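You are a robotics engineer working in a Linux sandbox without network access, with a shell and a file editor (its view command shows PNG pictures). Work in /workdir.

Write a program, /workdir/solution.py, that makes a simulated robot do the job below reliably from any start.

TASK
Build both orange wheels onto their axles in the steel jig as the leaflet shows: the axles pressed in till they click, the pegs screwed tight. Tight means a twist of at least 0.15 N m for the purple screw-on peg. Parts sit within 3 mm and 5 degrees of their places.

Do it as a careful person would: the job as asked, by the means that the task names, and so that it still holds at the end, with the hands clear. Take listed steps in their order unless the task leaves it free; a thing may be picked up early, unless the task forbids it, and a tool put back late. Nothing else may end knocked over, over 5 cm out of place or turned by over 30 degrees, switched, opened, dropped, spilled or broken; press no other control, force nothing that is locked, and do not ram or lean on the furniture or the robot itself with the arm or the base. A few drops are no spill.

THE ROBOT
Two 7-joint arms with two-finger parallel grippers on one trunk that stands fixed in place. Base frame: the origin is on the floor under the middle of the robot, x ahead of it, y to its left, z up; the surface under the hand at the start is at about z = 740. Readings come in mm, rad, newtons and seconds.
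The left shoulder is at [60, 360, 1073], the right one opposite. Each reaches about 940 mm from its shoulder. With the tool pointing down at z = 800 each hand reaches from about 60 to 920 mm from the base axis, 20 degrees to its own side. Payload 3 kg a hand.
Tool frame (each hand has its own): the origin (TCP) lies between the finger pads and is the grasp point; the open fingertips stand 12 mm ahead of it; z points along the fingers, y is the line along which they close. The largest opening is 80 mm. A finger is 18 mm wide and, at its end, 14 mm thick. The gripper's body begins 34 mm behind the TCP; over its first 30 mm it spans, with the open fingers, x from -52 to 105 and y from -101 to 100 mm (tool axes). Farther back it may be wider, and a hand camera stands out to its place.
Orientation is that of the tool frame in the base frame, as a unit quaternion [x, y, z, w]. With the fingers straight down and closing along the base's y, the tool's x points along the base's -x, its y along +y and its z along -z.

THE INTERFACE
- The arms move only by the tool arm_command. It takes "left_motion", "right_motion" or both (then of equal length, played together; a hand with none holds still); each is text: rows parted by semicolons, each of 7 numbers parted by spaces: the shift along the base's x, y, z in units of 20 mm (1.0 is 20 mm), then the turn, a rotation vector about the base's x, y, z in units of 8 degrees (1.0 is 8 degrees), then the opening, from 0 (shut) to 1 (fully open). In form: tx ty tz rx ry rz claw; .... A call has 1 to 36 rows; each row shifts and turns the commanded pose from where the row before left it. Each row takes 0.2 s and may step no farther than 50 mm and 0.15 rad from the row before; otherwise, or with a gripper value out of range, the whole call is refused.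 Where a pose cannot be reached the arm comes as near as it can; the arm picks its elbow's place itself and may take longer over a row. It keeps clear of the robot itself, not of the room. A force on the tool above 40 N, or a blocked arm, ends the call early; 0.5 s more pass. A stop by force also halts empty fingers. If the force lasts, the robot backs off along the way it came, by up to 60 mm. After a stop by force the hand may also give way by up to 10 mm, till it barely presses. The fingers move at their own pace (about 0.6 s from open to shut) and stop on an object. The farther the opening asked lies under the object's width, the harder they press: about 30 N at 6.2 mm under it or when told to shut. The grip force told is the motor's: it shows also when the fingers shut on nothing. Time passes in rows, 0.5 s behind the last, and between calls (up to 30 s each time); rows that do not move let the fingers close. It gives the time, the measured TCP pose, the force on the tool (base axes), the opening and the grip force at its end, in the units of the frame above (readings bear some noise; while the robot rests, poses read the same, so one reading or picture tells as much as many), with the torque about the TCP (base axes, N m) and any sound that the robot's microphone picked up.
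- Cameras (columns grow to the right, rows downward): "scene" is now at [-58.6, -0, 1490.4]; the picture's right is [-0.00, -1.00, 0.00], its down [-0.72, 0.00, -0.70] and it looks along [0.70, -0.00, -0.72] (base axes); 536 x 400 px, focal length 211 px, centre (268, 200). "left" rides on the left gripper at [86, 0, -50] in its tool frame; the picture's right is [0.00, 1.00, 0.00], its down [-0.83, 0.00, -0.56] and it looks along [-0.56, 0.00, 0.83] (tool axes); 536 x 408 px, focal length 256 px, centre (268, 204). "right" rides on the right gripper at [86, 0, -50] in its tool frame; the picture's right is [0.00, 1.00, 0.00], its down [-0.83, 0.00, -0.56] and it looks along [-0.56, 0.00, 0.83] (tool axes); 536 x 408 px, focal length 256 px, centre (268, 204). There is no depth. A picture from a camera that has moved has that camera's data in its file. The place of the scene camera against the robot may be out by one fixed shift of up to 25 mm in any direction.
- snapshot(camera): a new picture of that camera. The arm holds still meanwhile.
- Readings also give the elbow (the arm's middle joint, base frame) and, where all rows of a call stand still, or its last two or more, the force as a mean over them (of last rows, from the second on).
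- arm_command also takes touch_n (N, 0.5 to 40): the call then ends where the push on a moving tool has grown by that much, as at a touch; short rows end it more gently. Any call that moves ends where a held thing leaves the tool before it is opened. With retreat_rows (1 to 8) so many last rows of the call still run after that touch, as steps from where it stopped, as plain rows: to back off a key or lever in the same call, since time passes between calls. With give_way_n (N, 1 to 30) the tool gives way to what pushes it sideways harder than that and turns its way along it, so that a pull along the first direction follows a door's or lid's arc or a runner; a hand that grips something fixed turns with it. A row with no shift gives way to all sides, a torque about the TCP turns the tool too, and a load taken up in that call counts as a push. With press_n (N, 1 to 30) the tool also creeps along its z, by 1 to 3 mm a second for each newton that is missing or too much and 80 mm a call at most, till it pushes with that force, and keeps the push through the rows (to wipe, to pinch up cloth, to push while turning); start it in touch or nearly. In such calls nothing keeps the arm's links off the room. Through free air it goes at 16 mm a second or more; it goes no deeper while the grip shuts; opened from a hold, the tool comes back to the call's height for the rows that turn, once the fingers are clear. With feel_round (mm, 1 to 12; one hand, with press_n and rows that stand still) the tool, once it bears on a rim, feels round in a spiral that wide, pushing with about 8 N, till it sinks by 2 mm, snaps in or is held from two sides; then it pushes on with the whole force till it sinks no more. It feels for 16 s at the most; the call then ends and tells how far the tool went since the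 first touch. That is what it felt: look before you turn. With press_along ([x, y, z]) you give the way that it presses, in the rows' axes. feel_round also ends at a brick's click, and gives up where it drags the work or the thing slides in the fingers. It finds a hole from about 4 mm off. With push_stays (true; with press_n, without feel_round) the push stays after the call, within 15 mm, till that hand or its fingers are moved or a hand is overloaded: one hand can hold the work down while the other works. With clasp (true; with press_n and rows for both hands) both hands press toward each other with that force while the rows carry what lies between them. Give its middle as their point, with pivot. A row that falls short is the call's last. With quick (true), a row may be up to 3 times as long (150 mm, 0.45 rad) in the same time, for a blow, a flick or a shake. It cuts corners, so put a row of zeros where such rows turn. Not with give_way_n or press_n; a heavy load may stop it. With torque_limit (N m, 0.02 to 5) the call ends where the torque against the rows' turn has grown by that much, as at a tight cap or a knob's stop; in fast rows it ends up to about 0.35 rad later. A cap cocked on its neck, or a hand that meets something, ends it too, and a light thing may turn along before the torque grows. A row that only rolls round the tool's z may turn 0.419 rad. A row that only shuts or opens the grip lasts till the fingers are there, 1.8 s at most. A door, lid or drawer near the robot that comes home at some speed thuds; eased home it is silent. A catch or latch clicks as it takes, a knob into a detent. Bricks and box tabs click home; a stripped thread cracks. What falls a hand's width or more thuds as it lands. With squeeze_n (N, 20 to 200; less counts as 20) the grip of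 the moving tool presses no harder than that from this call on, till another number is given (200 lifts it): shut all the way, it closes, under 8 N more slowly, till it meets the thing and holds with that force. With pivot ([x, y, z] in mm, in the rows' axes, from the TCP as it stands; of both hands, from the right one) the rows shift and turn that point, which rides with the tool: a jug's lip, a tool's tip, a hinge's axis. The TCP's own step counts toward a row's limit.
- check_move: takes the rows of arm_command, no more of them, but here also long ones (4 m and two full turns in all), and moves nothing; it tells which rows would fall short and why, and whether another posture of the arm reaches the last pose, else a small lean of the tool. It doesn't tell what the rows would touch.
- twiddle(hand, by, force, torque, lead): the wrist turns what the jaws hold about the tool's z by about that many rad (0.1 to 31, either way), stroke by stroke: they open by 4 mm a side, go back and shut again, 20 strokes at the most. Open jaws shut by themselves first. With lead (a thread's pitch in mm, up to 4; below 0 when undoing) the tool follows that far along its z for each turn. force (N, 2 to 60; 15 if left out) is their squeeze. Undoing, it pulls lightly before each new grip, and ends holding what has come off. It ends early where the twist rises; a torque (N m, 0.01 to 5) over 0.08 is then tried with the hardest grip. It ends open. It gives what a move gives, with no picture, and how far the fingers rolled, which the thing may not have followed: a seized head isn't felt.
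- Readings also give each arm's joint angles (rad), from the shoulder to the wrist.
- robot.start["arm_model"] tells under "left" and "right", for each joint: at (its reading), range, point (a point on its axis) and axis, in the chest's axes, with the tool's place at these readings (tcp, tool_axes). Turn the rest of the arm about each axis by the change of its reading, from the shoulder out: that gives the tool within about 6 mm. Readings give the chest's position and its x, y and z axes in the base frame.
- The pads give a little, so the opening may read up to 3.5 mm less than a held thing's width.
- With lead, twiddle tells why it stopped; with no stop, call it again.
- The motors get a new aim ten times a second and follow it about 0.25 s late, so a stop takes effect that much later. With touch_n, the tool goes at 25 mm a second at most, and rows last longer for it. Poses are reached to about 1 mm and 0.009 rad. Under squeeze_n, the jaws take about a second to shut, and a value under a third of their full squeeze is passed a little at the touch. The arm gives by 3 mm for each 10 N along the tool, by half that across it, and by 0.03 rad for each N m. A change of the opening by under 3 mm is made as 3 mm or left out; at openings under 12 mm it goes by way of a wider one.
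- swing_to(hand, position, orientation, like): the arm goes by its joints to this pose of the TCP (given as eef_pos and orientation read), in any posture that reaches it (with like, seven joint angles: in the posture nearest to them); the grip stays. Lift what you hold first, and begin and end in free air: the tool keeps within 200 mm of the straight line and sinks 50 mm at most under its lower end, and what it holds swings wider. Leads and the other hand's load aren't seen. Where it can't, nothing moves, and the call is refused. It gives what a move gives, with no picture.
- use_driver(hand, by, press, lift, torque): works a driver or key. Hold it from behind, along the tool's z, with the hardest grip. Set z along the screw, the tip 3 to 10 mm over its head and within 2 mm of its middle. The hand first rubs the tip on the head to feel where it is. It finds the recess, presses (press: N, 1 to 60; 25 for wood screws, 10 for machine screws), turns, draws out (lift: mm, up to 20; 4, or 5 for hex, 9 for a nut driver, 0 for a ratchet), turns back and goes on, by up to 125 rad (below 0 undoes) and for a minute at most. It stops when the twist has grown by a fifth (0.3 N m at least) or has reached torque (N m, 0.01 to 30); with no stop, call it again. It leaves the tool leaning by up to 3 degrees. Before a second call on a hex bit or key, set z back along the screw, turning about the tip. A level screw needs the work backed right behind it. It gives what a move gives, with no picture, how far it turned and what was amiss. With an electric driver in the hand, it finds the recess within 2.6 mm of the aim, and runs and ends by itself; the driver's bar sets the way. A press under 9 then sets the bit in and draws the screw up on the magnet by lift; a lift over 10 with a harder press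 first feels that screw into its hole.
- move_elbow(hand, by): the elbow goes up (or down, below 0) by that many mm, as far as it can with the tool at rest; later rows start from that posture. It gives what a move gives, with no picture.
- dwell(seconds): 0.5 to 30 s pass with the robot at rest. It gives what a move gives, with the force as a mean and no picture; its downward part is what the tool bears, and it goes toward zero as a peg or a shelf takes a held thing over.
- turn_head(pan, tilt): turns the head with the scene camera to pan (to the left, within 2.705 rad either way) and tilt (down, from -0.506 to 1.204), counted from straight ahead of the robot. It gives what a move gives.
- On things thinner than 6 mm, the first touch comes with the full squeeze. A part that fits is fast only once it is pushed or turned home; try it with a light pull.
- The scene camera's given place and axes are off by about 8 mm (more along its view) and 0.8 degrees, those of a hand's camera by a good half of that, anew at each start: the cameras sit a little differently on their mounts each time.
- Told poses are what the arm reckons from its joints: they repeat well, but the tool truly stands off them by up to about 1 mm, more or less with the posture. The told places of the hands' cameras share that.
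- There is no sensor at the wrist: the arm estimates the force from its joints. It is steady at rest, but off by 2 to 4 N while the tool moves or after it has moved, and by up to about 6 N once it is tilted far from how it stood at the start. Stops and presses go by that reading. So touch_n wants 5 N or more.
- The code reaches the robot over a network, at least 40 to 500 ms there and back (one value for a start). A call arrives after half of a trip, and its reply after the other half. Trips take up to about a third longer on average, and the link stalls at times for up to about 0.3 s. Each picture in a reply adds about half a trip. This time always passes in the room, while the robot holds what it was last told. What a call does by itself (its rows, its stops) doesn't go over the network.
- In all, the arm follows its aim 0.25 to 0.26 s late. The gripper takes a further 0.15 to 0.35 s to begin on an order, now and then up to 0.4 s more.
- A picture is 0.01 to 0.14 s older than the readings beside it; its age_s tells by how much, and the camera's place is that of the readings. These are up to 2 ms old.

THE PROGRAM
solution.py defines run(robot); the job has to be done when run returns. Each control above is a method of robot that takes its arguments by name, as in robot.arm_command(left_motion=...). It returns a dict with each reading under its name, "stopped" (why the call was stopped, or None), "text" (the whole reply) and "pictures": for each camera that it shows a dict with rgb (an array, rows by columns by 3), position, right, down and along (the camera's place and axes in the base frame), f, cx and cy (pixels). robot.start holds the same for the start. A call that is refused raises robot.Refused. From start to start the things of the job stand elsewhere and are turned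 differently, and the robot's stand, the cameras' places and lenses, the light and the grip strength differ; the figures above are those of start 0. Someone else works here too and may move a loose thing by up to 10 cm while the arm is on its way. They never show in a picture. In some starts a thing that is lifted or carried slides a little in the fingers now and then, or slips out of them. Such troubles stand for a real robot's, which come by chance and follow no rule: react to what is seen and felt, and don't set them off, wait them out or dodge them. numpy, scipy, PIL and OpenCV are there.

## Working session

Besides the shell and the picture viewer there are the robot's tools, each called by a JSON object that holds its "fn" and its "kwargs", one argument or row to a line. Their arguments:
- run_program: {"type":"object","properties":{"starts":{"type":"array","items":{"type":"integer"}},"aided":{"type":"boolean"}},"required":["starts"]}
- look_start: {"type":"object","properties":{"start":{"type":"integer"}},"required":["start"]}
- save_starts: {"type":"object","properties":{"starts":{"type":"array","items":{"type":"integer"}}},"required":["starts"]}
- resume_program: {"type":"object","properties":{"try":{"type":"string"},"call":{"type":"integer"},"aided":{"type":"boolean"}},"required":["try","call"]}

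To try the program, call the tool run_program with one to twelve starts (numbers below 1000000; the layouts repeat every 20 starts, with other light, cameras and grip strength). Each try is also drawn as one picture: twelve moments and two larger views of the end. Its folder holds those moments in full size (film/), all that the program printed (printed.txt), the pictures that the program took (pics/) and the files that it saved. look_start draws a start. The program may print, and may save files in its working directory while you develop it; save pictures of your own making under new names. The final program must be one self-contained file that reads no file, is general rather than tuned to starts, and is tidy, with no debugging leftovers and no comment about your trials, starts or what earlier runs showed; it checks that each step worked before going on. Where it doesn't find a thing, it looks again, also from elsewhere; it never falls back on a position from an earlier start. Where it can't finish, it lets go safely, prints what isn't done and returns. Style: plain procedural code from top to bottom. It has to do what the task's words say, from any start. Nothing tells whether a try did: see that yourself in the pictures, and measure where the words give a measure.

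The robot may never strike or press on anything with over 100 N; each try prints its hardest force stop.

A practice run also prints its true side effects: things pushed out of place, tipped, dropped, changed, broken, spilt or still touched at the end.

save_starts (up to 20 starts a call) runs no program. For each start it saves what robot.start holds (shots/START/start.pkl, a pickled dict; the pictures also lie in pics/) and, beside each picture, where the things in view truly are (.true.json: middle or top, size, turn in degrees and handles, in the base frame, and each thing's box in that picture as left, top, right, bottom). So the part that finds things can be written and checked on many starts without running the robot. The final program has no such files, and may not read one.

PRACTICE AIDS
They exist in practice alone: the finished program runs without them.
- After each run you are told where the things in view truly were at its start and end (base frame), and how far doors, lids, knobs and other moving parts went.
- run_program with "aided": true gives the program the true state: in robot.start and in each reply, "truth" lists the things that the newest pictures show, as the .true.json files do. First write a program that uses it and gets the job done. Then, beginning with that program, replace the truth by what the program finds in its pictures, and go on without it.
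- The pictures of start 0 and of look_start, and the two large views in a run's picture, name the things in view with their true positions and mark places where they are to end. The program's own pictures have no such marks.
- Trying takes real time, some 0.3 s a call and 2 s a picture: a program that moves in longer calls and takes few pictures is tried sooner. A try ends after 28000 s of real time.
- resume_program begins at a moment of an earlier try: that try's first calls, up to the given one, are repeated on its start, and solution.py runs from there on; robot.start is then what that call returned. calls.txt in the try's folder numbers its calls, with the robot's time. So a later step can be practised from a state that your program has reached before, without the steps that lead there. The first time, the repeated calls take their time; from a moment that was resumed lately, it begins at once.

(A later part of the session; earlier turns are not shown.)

```bash
cd /workdir/dev; wc -l main.py; sed -n 1,420p main.py
```

```text
1271 main.py
"""Builds both wheels onto their axles in the jig, step by step as the leaflet shows.

Lengths are in mm and angles in rad, in the base frame unless said otherwise.
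"""
import contextlib
import itertools

import cv2
import numpy as np
from scipy.optimize import least_squares
from scipy.spatial.transform import Rotation as Rot

X, Y, Z = np.eye(3)
DEG = np.pi / 180
RANDOM = np.random.default_rng(0)

# ---------------------------------------------------------------------------------------------
# The robot
# ---------------------------------------------------------------------------------------------
SIDE = {"left": 1, "right": -1}
SHOULDER = np.array([60., 360., 1073.])
WRIST = 207             # behind the TCP
WRIST_OFFSET = 88       # of the forearm's end from the tool's axis
REACH = 693             # from the shoulder to the forearm's end
TABLE = 740             # roughly; it is measured later
FINGERTIP = 12          # ahead of the TCP
PALM = 29               # how far behind the TCP the tip of an axle may come
# The hand as boxes (x, |y|, z from and to, in tool axes). The first two move with the opening.
HAND = np.array([
    [-9, 0, -6, 9, 15, 12],             # pads
    [-10, 8, -34, 10, 30, -8],          # fingers
    [-35, 0, -110, 35, 101, -34],       # palm
    [-52, 0, -80, 105, 32, -34],        # camera and its bracket
    [-70, 0, -300, 70, 70, -120],       # wrist
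    [9, 0, -34, 38, 8, -16],            # what the camera has to see through
], float)

# ---------------------------------------------------------------------------------------------
# The kit
# ---------------------------------------------------------------------------------------------
BOARD_THICK, PLATE_THICK = 12, 12
JIG = [(40, 130, PLATE_THICK), (51, 30, 8), (20, 141, 8)]       # plate and cleats: half width, half length, height
SOCKET_DEPTH, HEAD_THICK, HUB_PROUD = 7, 8, 4.2
THREAD_PITCH, THREAD_LEAD_IN = 1.25, 3.5
TWIST = .3              # N m, well over what counts as tight

# Every part is a body of revolution about its middle; its axis points up once it is built in.
#   size:  radius and half height
#   grip:  width between the pads, and how far under the part's top the TCP goes
#   body:  cylinders as they look (radius, foot, top, cue);  tyre: radii of a torus
#   rings: circles on the faces (radius, height, cue), seen from above if their height is over 0
#   map:   the map of a view that tells the part from what is round it; the cue of an edge
#          is 1 where that map is higher inside the edge, and -1 where it is higher outside
#   sure:  the likeness from which on the part counts as seen;  sunk: the same in its holder
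KINDS = {
    "silver axle": dict(size=(6.5, 30.5), grip=(8, 26), map="grey", sure=.37, sunk=.15, rings=[],
                        body=[(3.8, 17, 30, 1), (3.79, -22.5, 17, .4), (6.3, -30.5, -22.5, .2)]),
    "black axle": dict(size=(6.5, 36.5), grip=(8, 26), map="dark", sure=.55, sunk=.45, rings=[],
                       body=[(3.8, -28.5, 35, 1), (6.4, -36.5, -28.5, 1)]),
    "gold spacer": dict(size=(8, 4.5), grip=(16, 1), map="gold", sure=.65, body=[(7.7, -4.1, 5, 1)],
                        rings=[(4.1, 4.3, 0), (4.1, -3.9, 0)]),
    "red spacer": dict(size=(8, 7.5), grip=(16, 6), map="red", sure=.65, body=[(7.7, -7.1, 8, 1)],
                       rings=[(4.1, 7.3, 0), (4.1, -6.9, 0)]),
    "bearing": dict(size=(11, 3.5), grip=(22, -1), map="blue", sure=.6, body=[(10.8, -3.3, 3.3, 0)],
                    rings=[(9.2, 3.45, 1), (6.05, 3.45, -1), (9.2, -3.45, 1), (6.05, -3.45, -1)]),
    "core tube": dict(size=(6, 5), grip=(12, 2), map="shine", sure=.65, body=[(5.85, -5.2, 5.2, 0)],
                      rings=[(4.1, 4.6, -1), (4.1, -4.6, -1)]),
    "wheel": dict(size=(55, 12), grip=(31, HUB_PROUD - FINGERTIP), map="orange", sure=.65, body=[],
                  tyre=(43, 11.3), rings=[(39.3, 11.8, -1), (39.3, -11.8, -1)]),
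    "peg": dict(size=(17.5, 23), grip=(35, 14), map="purple", sure=.65, body=[(17.2, -23, 23, 1)],
                rings=[(13.2, 22.5, 0), (4.5, -23, 0)]),
    "silver socket": dict(size=(13, 9), map="shine", sure=.55, body=[(12.6, -9, 9, 0)], rings=[(6.8, 8.4, -1)]),
    "black socket": dict(size=(13, 9), map="dark", sure=.7, body=[(12.6, -9, 9, 1)], rings=[(6.8, 8.4, 0)]),
    "holder": dict(size=(13, 8), map="shine", sure=.7, body=[(12.4, -8, 8, 0), (4, 8, 52, 0)],
                   rings=[(7.3, 8, -1)]),
    "pin": dict(size=(8, 7)),
}
# How high over the board a thing's middle is while it waits on its pin or stands in its place.
WAITING = {"wheel": 22, "bearing": 11.5, "gold spacer": 12.5, "red spacer": 15.5, "core tube": 13,
           "holder": 8, "black socket": 21, "silver socket": 21}
# Colours in the plane of log(R/G) and log(B/G), as seen from that of the wood: direction and
# half width in degrees, and the distances between which they fade in.
HUES = {"red": (10, 24, .3, .8), "purple": (74, 28, .2, .7), "blue": (122, 17, .45, .85),
        "orange": (-42, 24, .2, .6), "gold": (-80, 17, .15, .5)}

# ---------------------------------------------------------------------------------------------
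# What is known so far
# ---------------------------------------------------------------------------------------------
NOW = {}        # the robot, its newest readings, how many axles have clicked in, how often it has run into something
ARMS = {}       # for each hand: the pose and opening last commanded, and the part that it holds
MOUNT = {}      # for each hand: how its camera sits, and how wood looks to it
BOARD = {}      # the board's place, axes and extent, points on the jig, and the first views
THINGS = []     # everything found, each with its kind, place and axis


class Trouble(Exception):
    """A step did not go as planned."""


def unit(a):
    return a / np.maximum(np.linalg.norm(a, axis=-1, keepdims=True), 1e-9)


def ramp(x, zero, one):
    return np.clip((x - zero) / (one - zero), 0, 1)


def wrap(angle):
    return (angle + np.pi) % (2 * np.pi) - np.pi


def heading(yaws):
    return np.c_[np.cos(yaws), np.sin(yaws), 0 * yaws]


def apart(a, b):
    """Level distance."""
    return np.linalg.norm(np.subtract(a, b)[..., :2], axis=-1)


def at_height(place, z):
    return np.r_[place[:2], z]


def swing(a, b):
    """The shortest turn that takes direction a to direction b."""
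    return Rot.from_rotvec(unit(np.cross(a, b)) * np.arctan2(np.linalg.norm(np.cross(a, b)), a @ b))


def is_two_sided(kind):
    return kind != "peg" and "axle" not in kind


def is_plain(kind):
    """Whether a thing has no colour to tell it by."""
    return KINDS[kind]["map"] not in HUES


def under(kind, upright):
    """How far a part reaches under its middle; upright is the upward part of its axis."""
    level = np.sqrt(np.maximum(1 - upright ** 2, 0))
    if kind == "wheel":
        return KINDS[kind]["tyre"][0] * level + KINDS[kind]["size"][1]
    return np.max([r * level - z * upright for r, *ends, _ in KINDS[kind]["body"] for z in ends], axis=0)


def hull(kind, place, axis):
    """Points on the outside of a thing."""
    radius, half = KINDS[kind]["size"]
    angles = np.linspace(0, 2 * np.pi, 6 + int(radius / 2), endpoint=False)
    disc = np.vstack([np.zeros(3)] + [heading(angles) * r for r in np.arange(radius, 0, -20)])
    points = np.vstack([disc + Z * z for z in np.linspace(-half, half, 2 + int(half / 10))])
    return place + swing(Z, axis * (1 if axis[2] > 0 else -1)).apply(points)


def add_thing(kind, place, axis=Z, loose=False):
    THINGS.append(dict(kind=kind, place=place, axis=axis, loose=loose, lost=False, stack=None, home=place,
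                       missed=[], hindered=[]))
    return THINGS[-1]


# ---------------------------------------------------------------------------------------------
# Pictures
# ---------------------------------------------------------------------------------------------
def blur(image, sigma):
    return cv2.GaussianBlur(image, (0, 0), sigma)


def sample(image, pixels):
    return cv2.remap(image, pixels.astype(np.float32), None, cv2.INTER_LINEAR)


def read_picture(hand, picture, tcp, turn, gap):
    """A view: maps of the colours and edges in a picture, with the pose of the hand that took it."""
    logs = np.log(blur(picture["rgb"].astype(np.float32), .7) + 12)
    told = Rot.from_matrix(np.array([picture[k] for k in ("right", "down", "along")]).T)
    mount = MOUNT.setdefault(hand, dict(tcp=told.inv().apply(tcp - picture["position"]), turn=np.zeros(3),
                                        wood=np.median(logs[:220, 100:-100], (0, 1))))
    view = dict(hand=hand, tcp=tcp, turn=turn, gap=gap, told=told, f=picture["f"],
                centre=np.array([picture["cx"], picture["cy"]]) - .5)
    logs -= mount["wood"]
    red, blue = logs[..., 0] - logs[..., 1], logs[..., 2] - logs[..., 1]
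    hue, strength = np.degrees(np.arctan2(blue, red)), np.hypot(red, blue)
    for name, (middle, width, faint, full) in HUES.items():
        view[name] = ramp(abs(hue - middle), width + 4, width - 4) * ramp(strength, faint, full)
    view["shine"] = 1.5 * logs.mean(2)
    view["dark"] = ramp(logs.max(2), -.2, -1.)
    view["grey"] = np.tanh(2.5 * ramp(blue - red, .08, .6)) * (1 - np.maximum.reduce([view["blue"], view["purple"], view["dark"]]))
    view["odd"] = ramp(abs(view["shine"] - blur(view["shine"], 5)), .15, .45)
    across, down = cv2.Scharr(logs, -1, 1, 0) / 32, cv2.Scharr(logs, -1, 0, 1) / 32
    slope = np.sqrt((across ** 2 + down ** 2).sum(2) + .04 ** 2)
    view["edge"] = np.dstack([(across ** 2 - down ** 2).sum(2), 2 * (across * down).sum(2)])
    view["edge"] /= (slope * (slope + .15))[..., None]
    place_camera(view)
    return view


def place_camera(view):
    """Puts a view's camera where its mount says, and masks the fingers and the picture's border."""
    mount = MOUNT[view["hand"]]
    view["axes"] = (view["told"] * Rot.from_rotvec(mount["turn"])).as_matrix()
    view["eye"] = view["tcp"] - view["axes"] @ mount["tcp"]
    view["free"] = np.pad(np.ones_like(view["dark"][3:-3, 3:-3]), 3)
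    for profile in ([(-1, 11), (15, 11), (-1, -7), (15, -7)], [(8, -6), (17, -6), (21, -27), (33, -27)]):
        for side in (1, -1):
            corners = [(x, side * (view["gap"] / 2 + y), z) for x in (-9, 9) for y, z in profile]
            blot(view["free"], project(view, view["tcp"] + view["turn"].apply(corners)))


def blot(image, pixels):
    cv2.fillConvexPoly(image, cv2.convexHull(np.clip(pixels, -2000, 2000).astype(np.int32)), 0)


def project(view, points):
    seen = (points - view["eye"]) @ view["axes"]
    return seen[..., :2] / np.maximum(seen[..., 2:], 1) * view["f"] + view["centre"]


def cast(view, pixels, height):
    """Where the rays of these pixels come down to that height."""
    rays = np.c_[(pixels - view["centre"]) / view["f"], np.ones(len(pixels))] @ view["axes"].T
    return view["eye"] + rays * (height - view["eye"][2]) / np.minimum(rays[:, 2:], -.01)


def outline(view, kind, places, axes):
    """For each pose of a part: pixels on its edges and on its axis, outward normals, what shows, and the cues."""
    shape = KINDS[kind]
    height = ((view["eye"] - places) * axes).sum(1, keepdims=True)
    front = view["eye"] - places - height * axes
    far = np.linalg.norm(front, axis=1, keepdims=True) + 1e-9
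    frames = np.stack([front / far, np.cross(axes, front / far), axes], 1)
    angles = np.linspace(0, 2 * np.pi, 48 if kind == "wheel" else 24, endpoint=False)
    curves = []

    def pixels(r, angle, z):
        local = np.stack(np.broadcast_arrays(r * np.cos(angle), r * np.sin(angle), z), -1)
        return project(view, places[:, None] + local @ frames)

    def add(points, along, inside, shows, cue):
        normals = along[..., ::-1] * (1, -1)
        normals *= np.sign((normals * (points - inside)).sum(-1, keepdims=True))
        curves.append((*np.broadcast_arrays(points, inside), normals, *np.broadcast_arrays(shows, cue, points[..., 0])[:2]))

    def add_circle(r, z, shows, cue):
        points = pixels(r, angles, z)
        add(points, (np.roll(points, -1, 1) - np.roll(points, 1, 1)) / 2, points.mean(1, keepdims=True), shows, cue)

    for r, foot, top, cue in shape["body"]:
        near = far * np.cos(angles) > r
        for z, facing in ((foot, height < foot), (top, height > top)):
            if sum(z in ends and wide >= r for wide, *ends, _ in shape["body"]) == 1:
                add_circle(r, z, near | facing, (near ^ facing) * cue)
        levels = np.linspace(foot, top, 2 * int(np.clip(2 * (top - foot) / r, 4, 16)) + 1)[1::2]
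        for angle in np.arccos(np.minimum(r / far, 1)) * [[[1]], [[-1]]]:
            points = pixels(r, angle, levels)
            add(points, np.gradient(points, axis=1), pixels(0, angle, levels), far > r, cue)
    for r, z, cue in shape["rings"]:
        add_circle(r, z, (height - z) * z > 0, cue)
    if kind == "wheel":
        r, thick = shape["tyre"]
        out, up = far * np.cos(angles) - r, abs(height)
        graze = np.arctan2(up, out) - np.arccos(np.minimum(thick / np.hypot(out, up), 1))
        add_circle(r + thick * np.cos(graze), thick * np.sin(graze) * np.sign(height), True, 1)
    return [np.concatenate(column, 1) for column in zip(*curves)]


def likeness(views, kind, places, axes=Z):
    """How well the views bear out a part at each of these poses: 0 not at all, over 1 very well."""
    places, axes = np.broadcast_arrays(np.atleast_2d(places), axes)
    if len(places) > 300:
        return np.concatenate([likeness(views, kind, places[k:k + 300], axes[k:k + 300])
                               for k in range(0, len(places), 300)])
    total, seen = np.zeros((2, len(places)))
    for view in views:
        some = (abs(project(view, places) - view["centre"]) < view["centre"] + 10).all(1)
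        if not some.any():
            continue
        points, middles, normals, shows, cues = outline(view, kind, places[some], axes[some])
        length = np.linalg.norm(normals, axis=-1) * shows + 1e-9
        weight = length * sample(view["free"], points)
        normals = unit(normals)
        nx, ny = normals[..., 0], normals[..., 1]
        edge = sample(view["edge"], points)
        edge = edge[..., 0] * (nx * nx - ny * ny) + edge[..., 1] * 2 * nx * ny
        image = view[KINDS[kind]["map"]]
        if kind == "silver axle":       # it is grey along its crest only
            step = sample(image, middles) - np.maximum(*(sample(image, middles + k * (points - middles)) for k in (1.4, -1.4)))
        else:
            step = np.tanh(sum(sample(image, points - k * normals) - sample(image, points + k * normals) for k in (1, 2)) / 2)
        total[some] += (edge * weight).sum(1) / length.sum(1)
        total[some] += (step * weight * cues).sum(1) / ((length * abs(cues)).sum(1) + 1)
        seen[some] += weight.sum(1) / length.sum(1)
    return total / np.maximum(seen, .6 * min(len(views), 3 if "axle" in kind else 2))


def climb(score, seeds, spread, count=64, rounds=9):
    """Random search for the highest score, from the best of the seeds on. Gives the point and its score."""
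    best = np.atleast_2d(seeds).astype(float)
    best = best[np.argsort(-score(best))[:3]]
    middle, shape = best[0], np.diag(spread).astype(float)
    for k in range(rounds):
        tried = np.vstack([best, middle + RANDOM.normal(size=(count * (1 if k else 3), len(middle))) @ shape.T])
        scores = score(tried)
        elite = tried[np.argsort(-scores)[:count // 8]]
        best, middle = elite[:3], elite.mean(0)
        shape = np.linalg.cholesky(np.cov(elite.T) + .15 * shape @ shape.T + 1e-12 * np.eye(len(middle)))
    return best[0], scores.max()


# ---------------------------------------------------------------------------------------------
# Finding things in views
# ---------------------------------------------------------------------------------------------
def may_stand(kind, places):
    """Where a thing may be: not in a known one, and if it is plain, among the others."""
    free, among = np.ones(len(places), bool), np.full(len(places), not is_plain(kind))
    for thing in THINGS:
        free &= apart(places, thing["place"]) > KINDS[thing["kind"]]["size"][0] + 3
        among |= (apart(places, thing["place"]) < 160) & (not thing["loose"])
    return free & among


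def spot(views, kind, height, most):
    """The places of upright things with their middle at that height, the likeliest first."""
    radius, sure = KINDS[kind]["size"][0], KINDS[kind]["sure"]
    pitch = 1.2 + radius / 25
    seeds = []
    for view in views:
        hint = blur(view[KINDS[kind]["map"].replace("shine", "odd")], radius * .7) * view["free"]
        places = cast(view, np.argwhere(hint[::2, ::2] > .08)[:, ::-1] * 2., height)
        seeds.append(places[apart(places, view["eye"]) < 1.9 * (view["eye"][2] - height)])
    seeds = np.unique(np.round(np.vstack(seeds) / pitch), axis=0) * (pitch, pitch, 0) + Z * height
    seeds = seeds[may_stand(kind, seeds)]
    scores, found = likeness(views, kind, seeds), []
    while len(found) < most + 2 and scores.max(initial=0) > sure / 2:
        found.append(fit_level(views, kind, seeds[scores.argmax()], pitch / 2))
        scores[apart(seeds, seeds[scores.argmax()]) < 2 * radius + 5] = 0
    return [place for place, score in sorted(found, key=lambda f: -f[1]) if score > sure][:most]


def fit_level(views, kind, place, spread):
    """The best place at the same height for an upright thing, and its likeness there."""
    shift, score = climb(lambda xy: likeness(views, kind, place + xy @ [X, Y]),
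                         RANDOM.normal(size=(int(10 + 60 * spread ** 2), 2)) * spread, (.7, .7), 32, 6)
    return place + shift @ [X, Y], score


def fit_pose(views, kind, places, axes):
    """The best pose of a part that rests anyhow, from these guesses on: place, axis and likeness."""
    floors = BOARD["place"][2] + np.array([-BOARD_THICK, 0, PLATE_THICK])

    def score(poses):
        upright = unit(poses[:, 3:])[:, 2]
        foot = poses[:, 2] - under(kind, upright)
        square = np.exp(-(np.sin(2 * np.arccos(np.clip(upright, -1, 1))) / .15) ** 2)
        resting = np.exp(-(abs(foot[:, None] - floors).min(1) / 1.5) ** 2)
        return (likeness(views, kind, poses[:, :3], unit(poses[:, 3:])) + .04 * (square + resting - 2)
                - ramp(foot - floors[1 * (overhang(poses[:, :3]).max(1) < -25)], -2, -20))

    pose, best = climb(score, np.c_[places, axes], (1.5, 1.5, 1.5, .07, .07, .07), 96, 12)
    place, axis = pose[:3], unit(pose[3:])
    if score(np.r_[place, -axis][None])[0] > best + 1e-6 or (is_two_sided(kind) and axis[2] < 0):
        axis = -axis
    return place, Z if axis[2] > np.cos(4 * DEG) and kind != "wheel" else axis, best


def blobs(view, part):
    """Pixels where something like that part shows, and where nothing known explains it."""
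    kind, board = part["kind"], BOARD["place"][2]
    hint = view[KINDS[kind]["map"]]
    ground = cast(view, np.indices(hint.shape)[::-1].reshape(2, -1).T, board).reshape(hint.shape + (3,))
    if is_plain(kind):                  # then whatever the first views did not show will do
        before = min(BOARD["views"], key=lambda old: np.linalg.norm(old["eye"] - view["eye"]))
        hint = np.max([view[name] - sample(cv2.dilate(before[name], np.ones((5, 5))), project(before, ground))
                       for name in ("grey", "odd", "dark")], axis=0, initial=0)
    hint = hint * view["free"] * (apart(ground, view["eye"]) < 1.9 * (view["eye"][2] - board))
    for thing in THINGS:
        if thing is not part and (thing["kind"] == kind or (is_plain(kind) and thing["kind"] != "holder")):
            blot(hint, project(view, hull(thing["kind"], np.zeros(3), thing["axis"]) * 1.2 + thing["place"]))
    wide = KINDS[kind]["size"][0] * view["f"] / (view["eye"][2] - board)
    hint = blur(hint, .7 * wide)
    peaks = np.argwhere((hint > .04) & (hint == cv2.dilate(hint, np.ones((2 * int(wide) + 9,) * 2))))
    return sorted(peaks[:, ::-1], key=lambda p: -hint[p[1], p[0]])[:4]


def find_loose(views, part):
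    """The likeliest pose of a part anywhere in the newest of the views: place, axis and likeness."""
    kind = part["kind"]
    count = 8000 if "axle" in kind else 2000
    radius, half = KINDS[kind]["size"]
    best = (part["place"], part["axis"], 0)
    tilts = {"wheel": [0, 15], "peg": [0, 90, 180]}.get(kind, [0, 30, 90] if is_two_sided(kind) else [0, 20, 75, 90, 105])
    for pixel, tilt in itertools.product(blobs(views[-1], part), tilts):
        tilt = (tilt + RANDOM.normal(size=(count, 1)) * (10 if tilt % 90 else 2)) * DEG
        axes = np.sin(tilt) * heading(RANDOM.uniform(0, 2 * np.pi, count)) + np.cos(tilt) * Z
        floors = RANDOM.choice([-BOARD_THICK, 0, 0, PLATE_THICK] * 6 + [*range(2, 20, 2), *range(16, 75, 7)], count)
        heights = BOARD["place"][2] + floors + under(kind, axes[:, 2])
        shown = axes * RANDOM.uniform(-1, 1, (count, 1)) * max(0, half - radius)
        places = cast(views[-1], pixel[None], heights[:, None] + shown[:, 2:]) - shown
        places += RANDOM.normal(size=(count, 2)) @ [X, Y] * (1 + radius / 7)
        found = fit_pose(views, kind, places, axes)
        twins = [thing["place"] for thing in THINGS if thing is not part and thing["kind"] == kind]
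        if found[2] > best[2] and all(np.linalg.norm(found[0] - place) > 1.5 * radius for place in twins + part["missed"]):
            best = found
    return best


def find_pads(views):
    """Sets where a hand's camera sits, from the dark finger pads in its views."""
    # Edges of a pad (y counts from its face): from, to, and a step from the dark side to the light one.
    edges = np.array([[(8.1, 9.5, -5.7), (8.1, 9.5, 10), (0, .5, 0)],
                      [(-8.1, 8.05, -5.7), (8.1, 8.05, -5.7), (0, .6, 0)],
                      [(8.1, 1, 10), (8.1, 9.5, 10), (0, 0, .6)],
                      [(-8.1, 1, -5.7), (-8.1, 8, -5.7), (0, 0, -.5)]])
    along = np.linspace(.08, .92, 8)[:, None, None]

    def shade(view, tcps, side, step):
        points = edges[:, 0] * (1 - along) + edges[:, 1] * along + step * edges[:, 2] + Y * view["gap"] / 2
        seen = tcps[:, None] + view["turn"].apply(points.reshape(-1, 3) * (1, side, 1)) @ view["axes"]
        return sample(view["shine"], seen[..., :2] / seen[..., 2:] * view["f"] + view["centre"])
```

```bash
cd /workdir/dev; sed -n 420,860p main.py
```

```text
    def contrast(tcps, step):
        return sum(np.tanh((shade(view, tcps, side, step) - shade(view, tcps, side, -step)) / 2).mean(1)
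                   for view in views for side in (1, -1))

    mount = MOUNT[views[0]["hand"]]
    seeds = np.vstack([mount["tcp"], mount["tcp"] + RANDOM.normal(size=(12000, 3)) * (5, 5, 10)])
    rough, _ = climb(lambda tcps: contrast(tcps, 3), seeds, (1, 1, 2))
    mount["tcp"], _ = climb(lambda tcps: contrast(tcps, 1), rough, (.7, .7, 1.5), 96, 12)
    for view in views:
        place_camera(view)


def calibrate(views, board):
    """Turns a hand's camera till its views agree on where the coloured parts are. Gives the board's height."""
    mount = MOUNT[views[0]["hand"]]
    find_pads(views)
    marks = [(view, kind, place, project(view, place[None])) for view in views
             for kind in ("bearing", "gold spacer", "red spacer", "wheel")
             for place in spot([view], kind, board + WAITING[kind], 2)]
    same = np.array([[a[1] == b[1] and apart(a[2], b[2]) < 20 for b in marks] for a in marks], float)
    if same.sum() < len(marks) + 8:
        raise Trouble("too few parts show to set the camera by")

    def misfit(x):
        mount["turn"] = x[:3]
        for view in views:
            place_camera(view)
        places = np.vstack([cast(view, pixel, x[3] + WAITING[kind]) for view, kind, _, pixel in marks])
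        far = np.linalg.norm(places - [mark[0]["eye"] for mark in marks], axis=1, keepdims=True)
        scatter = (places - same @ places / same.sum(1, keepdims=True)) * 180 / far
        return np.r_[scatter.ravel(), x[:3] * 25, (x[3] - board) / 20]

    best = least_squares(misfit, np.r_[mount["turn"], board], loss="soft_l1", f_scale=.3, x_scale=(.01, .01, .01, 1)).x
    misfit(best)
    return best[3]


# ---------------------------------------------------------------------------------------------
# Moving
# ---------------------------------------------------------------------------------------------
def reading(hand, name):
    return np.array(NOW["readings"][f"{hand}_{name}"], float)


def pose_of(hand):
    return reading(hand, "eef_pos"), Rot.from_quat(reading(hand, "orientation"))


def note(reply):
    """Keeps the readings of a reply. Gives why the call was stopped, or an empty text."""
    NOW["readings"] = reply
    heard, stopped = str(reply.get("heard")), reply["stopped"] or ""
    NOW["clicks"] += ("snap" in heard or "click" in heard) - ("pop" in heard)
    NOW["knocks"] += "passed its limit" in stopped or "blocked" in stopped
    return stopped


def look(hand):
    picture = NOW["robot"].snapshot(camera=hand)["pictures"][hand]
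    return read_picture(hand, picture, *pose_of(hand), reading(hand, "finger_gap"))


def pointing(yaw, lean=0):
    """Fingers down, turned by yaw about the vertical; the hand leans to its camera's side."""
    return Rot.from_euler("yz", (np.pi - lean, yaw))


def outward(hand, place):
    """The direction from the shoulder to a place, as a yaw."""
    return np.arctan2(place[1] - SHOULDER[1] * SIDE[hand], place[0] - SHOULDER[0])


def unfold(hand, place, turn):
    """A pose as seven numbers: place, tilt as a rotation vector, and yaw within the range of the wrist."""
    tilt = swing(-Z, turn.apply(Z))
    closing = (tilt.inv() * turn).apply(Y)
    middle = outward(hand, place) - SIDE[hand] * 45 * DEG
    return np.r_[place, tilt.as_rotvec(), middle + wrap(np.arctan2(-closing[0], closing[1]) - middle)]


def move(hand, poses, step=45, rest=0, **guard):
    """Goes through poses (place, turn, opening). Gives why it was stopped, or an empty text."""
    arm, rows, length = ARMS[hand], [], 0
    for place, turn, gap in poses:
        start, end = unfold(hand, arm["place"], arm["turn"]), unfold(hand, place, turn)
        shift, tilt, yaw = np.split(end - start, [3, 6])
        count = int(max(np.linalg.norm(shift) / step, (np.linalg.norm(tilt) + abs(yaw[0])) / .14)) + 1
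        way = np.linspace(start, end, count + 1)
        turns = Rot.from_rotvec(way[:, 3:6]) * Rot.from_rotvec(way[:, 6:] * Z) * pointing(0)
        rows += [np.r_[shift / count / 20, spin / (8 * DEG), gap / 80] for spin in (turns[1:] * turns[:-1].inv()).as_rotvec()]
        length += np.linalg.norm(shift)
        arm.update(place=np.array(place, float), turn=turn, gap=gap, parked=False)
    rows += [np.r_[np.zeros(6), arm["gap"] / 80]] * rest
    for k in range(0, len(rows), 36):
        text = "; ".join(" ".join(f"{value:.5f}" for value in row) for row in rows[k:k + 36])
        stopped = note(NOW["robot"].arm_command(**{f"{hand}_motion": text}, **guard))
        if stopped:
            break
    if stopped or "press_n" in guard:
        forget_aim(hand)
    elif length > 10 and not guard:
        correct_aim(hand)
    if arm["load"] and ("left the tool" in stopped or reading(hand, "finger_gap") < 3):
        arm["load"]["part"].update(place=arm["place"], lost=True)
        arm["load"] = None
        raise Trouble("it slipped out of the fingers")
    return stopped


def forget_aim(hand):
    """After a stop or a press, only the measured pose tells what is commanded."""
    place, turn = pose_of(hand)
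    ARMS[hand].update(place=place, turn=turn, trust=0)


def correct_aim(hand):
    """Rows count from the commanded pose, so each free move is used to know that one better."""
    arm = ARMS[hand]
    place, turn = pose_of(hand)
    arm["short"] = np.linalg.norm(place - arm["place"]) if arm["trust"] else 0
    arm["trust"] = 1 if arm["short"] > 3 else min(arm["trust"] + 1, 10)
    arm["place"] = arm["place"] + (place - arm["place"]) / arm["trust"]
    arm["turn"] = Rot.from_rotvec((turn * arm["turn"].inv()).as_rotvec() / arm["trust"]) * arm["turn"]


def shift(hand, by, **how):
    arm = ARMS[hand]
    return move(hand, [(arm["place"] + by, arm["turn"], arm["gap"])], **how)


def set_jaws(hand, gap):
    ARMS[hand]["gap"] = gap
    shift(hand, 0)


def press(hand, force, **how):
    """Pushes straight down, then takes the push off again."""
    move(hand, [], rest=2 if how else 5, press_n=force, press_along=[0, 0, -1], **how)
    shift(hand, Z * (0 if how else .4 * force))
    forget_aim(hand)


def boxes(gap):
    spread = np.zeros_like(HAND)
    spread[:2, [1, 4]] = gap / 2
    return HAND + spread


def corners(gap):
    return np.array([(box[x], side * box[4], box[z]) for box in boxes(gap)[:-1]
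                     for x in (0, 3) for side in (1, -1) for z in (2, 5)])


def obstacles(part=None, stack=None):
    """Points on all known things but that part and what belongs to that stack."""
    things = [thing for thing in THINGS if thing is not part and not thing["lost"]]
    return np.vstack([BOARD.get("jig", np.zeros(3))] + [hull(thing["kind"], thing["place"], thing["axis"])
                     for thing in things if stack is None or thing["stack"] is not stack])


def round_about(part, over=0):
    """Points on what is near a part and higher than that; also under it, for the hand comes straight down."""
    points, board = obstacles(part), BOARD["place"][2]
    points = points[(apart(points, part["place"]) < 220) & (points[:, 2] > board + over)]
    points = np.vstack([points - Z * down for down in (0, 25, 50)])
    return np.vstack([np.zeros(3), points[points[:, 2] > board]])


def clearances(place, turn, gap, points):
    """How near each box of the hand comes to the points."""
    local = turn.inv().apply(points - place).T
    local[1] = abs(local[1])
    low, high = np.split(boxes(gap)[..., None], 2, axis=1)
    return np.maximum(low - local, local - high).max(1).min(1)


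def is_clear(place, turn, gap, part):
    """Whether the hand gets down to a pose by a part without touching any of the tall things."""
    return clearances(place, turn, gap, round_about(part, 25))[:-1].min() > 3


def travel(hand, place, turn, gap=None, rest=2):
    """Goes up, across over everything on the way, and down to a pose."""
    arm, load = ARMS[hand], ARMS[hand]["load"]
    gap = arm["gap"] if gap is None else gap
    points = obstacles(load and load["part"])
    outside = corners(gap)
    if load:
        outside = np.vstack([outside, hull(load["part"]["kind"], load["place"], load["axis"])])
    for margin in (15, 60):
        way = np.linspace(arm["place"], place, 20)
        tops = points[apart(points[:, None], way).min(1) < 125, 2]
        hang = max(-posture.apply(outside)[:, 2].min() for posture in (arm["turn"], turn))
        height = max(arm["place"][2], place[2], tops.max(initial=TABLE + 50) + hang + margin)
        poses = [(at_height(arm["place"], height), arm["turn"], arm["gap"]), (at_height(place, height), turn, gap),
                 (place, turn, gap)]
        stopped = move(hand, poses, 35 if load else 45, rest)
        if not stopped and arm["short"] < 6:
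            return
        if "blocked" in stopped:
            break
    raise Trouble("the arm does not get there")


def park(hand):
    if not ARMS[hand]["parked"]:
        travel(hand, *by_board(hand, -170, 320, 170), rest=1)
        ARMS[hand]["parked"] = True


def make_room(hand):
    park("left" if hand == "right" else "right")


def by_board(hand, ahead, aside, up, yaw=0, lean=0):
    """A pose given from midway between the wheels, mirrored for the right hand; angles in degrees."""
    return (BOARD["place"] + np.array([ahead, aside * SIDE[hand], up]) @ BOARD["axes"],
            pointing(BOARD["yaw"] + yaw * DEG * SIDE[hand], lean * DEG))


def hand_for(place):
    return "left" if (place - BOARD["place"]) @ BOARD["axes"][1] > 0 else "right"


def overhang(points):
    """How far points lie beyond the board's far, left, near and right edge."""
    local = ((points - BOARD["place"]) @ BOARD["axes"].T)[..., :2]
    return np.concatenate([local - BOARD["high"], BOARD["low"] - local], -1)


def awkwardness(hand, place, turn, gap, points):
    """What speaks against a pose: reach, the twist of the wrist, nearness to things and to what is not known."""
    fingers = turn.apply(Z)
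    wrist = place - WRIST * fingers
    arm = wrist - SHOULDER * (1, SIDE[hand], 1)
    stretch = np.linalg.norm(arm - WRIST_OFFSET * unit(arm - fingers * (arm @ fingers)))
    twist = (unfold(hand, place, turn)[6] - outward(hand, place)) / DEG
    cost = 10 * max(0, stretch - REACH) + abs(twist) / 15 + 10 * max(0, abs(twist + 45 * SIDE[hand]) - 148)
    cost += 5 * max(0, 8 - clearances(place, turn, gap, points).min())

    # Only over the board and on the robot's side of it is the room known to be free.
    body = place + turn.apply(corners(gap)[16:])
    beyond = overhang(body)
    over = body[:, 2] - BOARD["place"][2] + BOARD_THICK * (beyond.min(0).max() > 0)
    cost += 10 * max(0, 4 - over.min()) + max(0, overhang(wrist)[[0, 1, 3]].max())
    return cost + .25 * max(0, (beyond[:, [0, 1, 3]].max(1) - np.minimum(.7 * over, 110)).max())


# ---------------------------------------------------------------------------------------------
# Looking round
# ---------------------------------------------------------------------------------------------
# Poses to look from, as by_board takes them. The further ones are for what the first do not show.
FIRST_LOOKS = [(-270, 230, 240, 0, -15), (-150, 270, 190), (-90, 60, 150, -10), (-100, 250, 135, -50), (-90, 300, 140, 40)]
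FURTHER_LOOKS = [(-130, 0, 260), (-20, 150, 200, 0, 10), (-50, 400, 230), (-220, 400, 200, 30), (-260, 30, 170, -40, -15),
                 (-150, 200, 160, 70), (-30, 300, 300, -20, 10)]


def find_board():
    """Finds the board by the two wheels on it, from high up."""
    wheels = []
    for ahead, aside in ((540, 230), (660, 300), (460, 380)):
        for hand in SIDE:
            travel(hand, np.array([ahead, aside * SIDE[hand], TABLE + 350.]), pointing(0), 80)
            view = look(hand)
            find_pads([view])
            wheels += spot([view], "wheel", TABLE + BOARD_THICK + WAITING["wheel"], 2)
        wheels.sort(key=lambda place: place[1])
        if wheels and apart(wheels[0], wheels[-1]) > 200:
            left = unit(wheels[-1] - wheels[0])
            BOARD.update(place=at_height((wheels[0] + wheels[-1]) / 2, TABLE + BOARD_THICK),
                         axes=np.array([np.cross(left, Z), left, Z]), yaw=np.arctan2(-left[0], left[1]),
                         low=np.zeros(2), high=np.zeros(2))
            return
    raise Trouble("the wheels are not to be seen")


def look_from(hand, where):
    """A view from that pose, or from as near to it as the arm gets."""
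    make_room(hand)
    with contextlib.suppress(Trouble):
        travel(hand, *by_board(hand, *where), 80)
    return look(hand)


def take_stock():
    """Sets both cameras, and finds all parts and the jig."""
    views, heights = [], []
    for hand in SIDE:
        own = [look_from(hand, where) for where in FIRST_LOOKS]
        heights.append(calibrate(own, calibrate(own, BOARD["place"][2])))
        views += own
    BOARD.update(place=at_height(BOARD["place"], np.mean(heights)), views=views)

    further = [(hand, where) for where in FURTHER_LOOKS for hand in SIDE]
    for kind, count in (("wheel", 2), ("bearing", 4), ("gold spacer", 2), ("red spacer", 2), ("peg", 2),
                        ("black socket", 1), ("holder", 2), ("silver socket", 1), ("core tube", 2)):
        add_found(views, kind, count)
        while len(all_of(kind)) < count:
            if not further:
                raise Trouble(f"a {kind} is not to be seen")
            views.append(look_from(*further.pop(0)))
            add_found(views, kind, count)

    for thing in THINGS[:]:
        if "grip" in KINDS[thing["kind"]] and not thing["loose"]:
            add_thing("pin", at_height(thing["place"], BOARD["place"][2] + KINDS["pin"]["size"][1]))
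    between = (all_of("silver socket")[0]["place"] + all_of("black socket")[0]["place"]) / 2
    grid = [(x, y, top) for wide, long, top in JIG
            for x in np.linspace(-wide, wide, wide // 5) for y in np.linspace(-long, long, long // 5)]
    BOARD["jig"] = at_height(between, BOARD["place"][2]) + grid @ BOARD["axes"]

    def standing(kind, holder):
        return at_height(holder["place"], BOARD["place"][2] + KINDS[kind]["size"][1])

    holders = sorted(all_of("holder"), key=lambda holder: likeness(views, "black axle", standing("black axle", holder))[0])
    for kind, holder in zip(("silver axle", "black axle"), holders):
        add_thing(kind, standing(kind, holder))


def all_of(kind):
    return [thing for thing in THINGS if thing["kind"] == kind]


def add_found(views, kind, count):
    """Adds the things of a kind that show in the views, up to that many in all. The board reaches round them."""
    if kind in WAITING:
        for place in spot(views, kind, BOARD["place"][2] + WAITING[kind], count - len(all_of(kind))):
            add_thing(kind, place)
            local = (BOARD["axes"] @ (place - BOARD["place"]))[:2]
            BOARD.update(low=np.minimum(BOARD["low"], local - 55), high=np.maximum(BOARD["high"], local + 55))
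        return
    for view in views * count:
        if len(all_of(kind)) < count:
            part = add_thing(kind, np.zeros(3), loose=True)
            others = [other for other in views if other is not view and other["hand"] == view["hand"]]
            part["place"], part["axis"], score = find_loose(others + [view], part)
            if score < KINDS[kind]["sure"]:
                THINGS.pop()


def seek(part):
    """Looks for a part that is not where it was, from the nearest places first."""
    kind, sure, views = part["kind"], KINDS[part["kind"]]["sure"], []
    looks = [(hand, where) for where in FIRST_LOOKS + FURTHER_LOOKS for hand in SIDE]
    detour = 300 if is_plain(kind) else 150
    looks.sort(key=lambda one: apart(by_board(one[0], *one[1])[0], part["place"]) + detour * (one[1] in FURTHER_LOOKS))
    for hand, where in looks:
        views = views[-2:] + [look_from(hand, where)]
        if is_plain(kind) and len(views) < 3:
            continue
        back, at_home = fit_level(views, kind, part["home"], 1)
        at_home *= all(apart(back, place) > 5 for place in part["missed"])
        place, axis, score = max(find_loose(views, part), (back, Z, at_home), key=lambda found: found[2])
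        if "axle" in kind and at_home > max(KINDS[kind]["sunk"], score - .3):
            part.update(place=part["home"], axis=Z, loose=False, lost=False)
            return
        if score > sure * (1.4 if len(views) < 2 else 1.15):
            part.update(place=place, axis=axis, loose=True, lost=False)
            return
    raise Trouble(f"the {kind} is not to be seen")


def bare_places(hand):
    """Places in front of the board where the table shows bare."""
    places, points = [], obstacles(ARMS[hand]["load"]["part"])
    for ahead, aside in itertools.product((-90, -125), (60, 130, 200, 270)):
        place = by_board(hand, BOARD["low"][0] + ahead, aside, -BOARD_THICK)[0]
        patch = place + np.moveaxis(np.mgrid[-60:61:3, -60:61:3], 0, -1) @ [X, Y]
        shows = max((sample(view["free"] * (1 - view["odd"]), project(view, patch)).mean() for view in BOARD["views"]))
        if shows > .97 and apart(points, place).min() > 80:
            places.append(place)
    return places


# ---------------------------------------------------------------------------------------------
# Picking up and setting down
# ---------------------------------------------------------------------------------------------
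def is_upright(part):
    return part["axis"][2] > .7


def opening(kind):
    return KINDS[kind]["grip"][0] + (5 if kind == "wheel" else 12)


def grip_pose(part, yaw, lean, higher):
    """The pose that grips a part across its axis, as deep as what it rests on allows."""
    kind, axis = part["kind"], part["axis"]
    along = KINDS[kind]["size"][1] - KINDS[kind]["grip"][1] + higher
    closing = pointing(yaw).apply(Y)
    if abs(axis[2]) > .7:
        up = axis * np.sign(axis[2])
        closing, place = unit(closing - up * (closing @ up)), part["place"] + up * along
    else:
        up, across = Z, unit(np.cross(axis, Z))
        closing = across if across @ closing > 0 else -across
        place = part["place"] + axis * (0 if is_two_sided(kind) else along + 3)
    fingers = Rot.from_rotvec(-lean * closing).apply(-up)
    if kind == "wheel":
        floor = place @ up - FINGERTIP
    elif part["loose"]:
        floor = part["place"] @ up - under(kind, axis @ up) + .8
    else:
        floor = BOARD["place"][2] + 2.5
    place = place + up * max(0, floor + FINGERTIP * np.cos(lean) + HAND[0, 3] * abs(np.sin(lean)) - place @ up)
    return place, Rot.from_matrix(np.c_[np.cross(closing, fingers), closing, fingers])


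def plan_grip(hand, part, stack):
    """The best grip (yaw, lean and height) and what speaks against it. A lying part is taken so as to stand it up."""
    kind, points = part["kind"], round_about(part)
    leans = np.array([0, 4, 8, 12, 16, 20, 24, -8, -16, -24, -32, -40]) * DEG
    goal = stack["place"] + Z * 35
    onward = {lean: abs(lean) / DEG + awkwardness(hand, goal, pointing(outward(hand, goal) + np.pi * (lean < 0), lean),
                                                 0, np.zeros((1, 3))) for lean in leans}

    def cost(grip):
        place, turn = grip_pose(part, *grip)
        held = turn.inv().apply(part["axis"])
        slants = np.arctan2([held[0], -held[0]], [-held[2], held[2]])[:1 + is_two_sided(kind)] / DEG
        later = onward[grip[1]] if is_upright(part) else (abs(slants) + 35 * (slants < 0)).min() / 2
        tried = sum(max(0, 40 - (turn * other.inv()).magnitude() / DEG) for other in part["hindered"])
        return awkwardness(hand, place, turn, opening(kind), points) + later + tried + grip[2] / 2

    yaws = outward(hand, part["place"]) + np.arange(0, 360, 15) * DEG
    grip = min(itertools.product(yaws, leans, (0, 6, 12) if "axle" in kind else (0,)), key=cost)
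    return grip, cost(grip)


def choose_hand(part, stack):
    """The hand on the part's side; near the middle, the one that gets the better grip."""
    hands = {hand_for(part["place"] + aside * part["loose"] * BOARD["axes"][1]) for aside in (-130, 130)}
    return hands.pop() if len(hands) == 1 else min(SIDE, key=lambda hand: plan_grip(hand, part, stack)[1])


def locate(views, part):
    """Corrects a part's pose from near views. Tells whether it is about where it was thought to be."""
    kind, axis = part["kind"], Z
    if part["loose"]:
        spread = RANDOM.normal(size=(2, 1200, 3)) * np.linspace(0, 1, 1200)[:, None]
```

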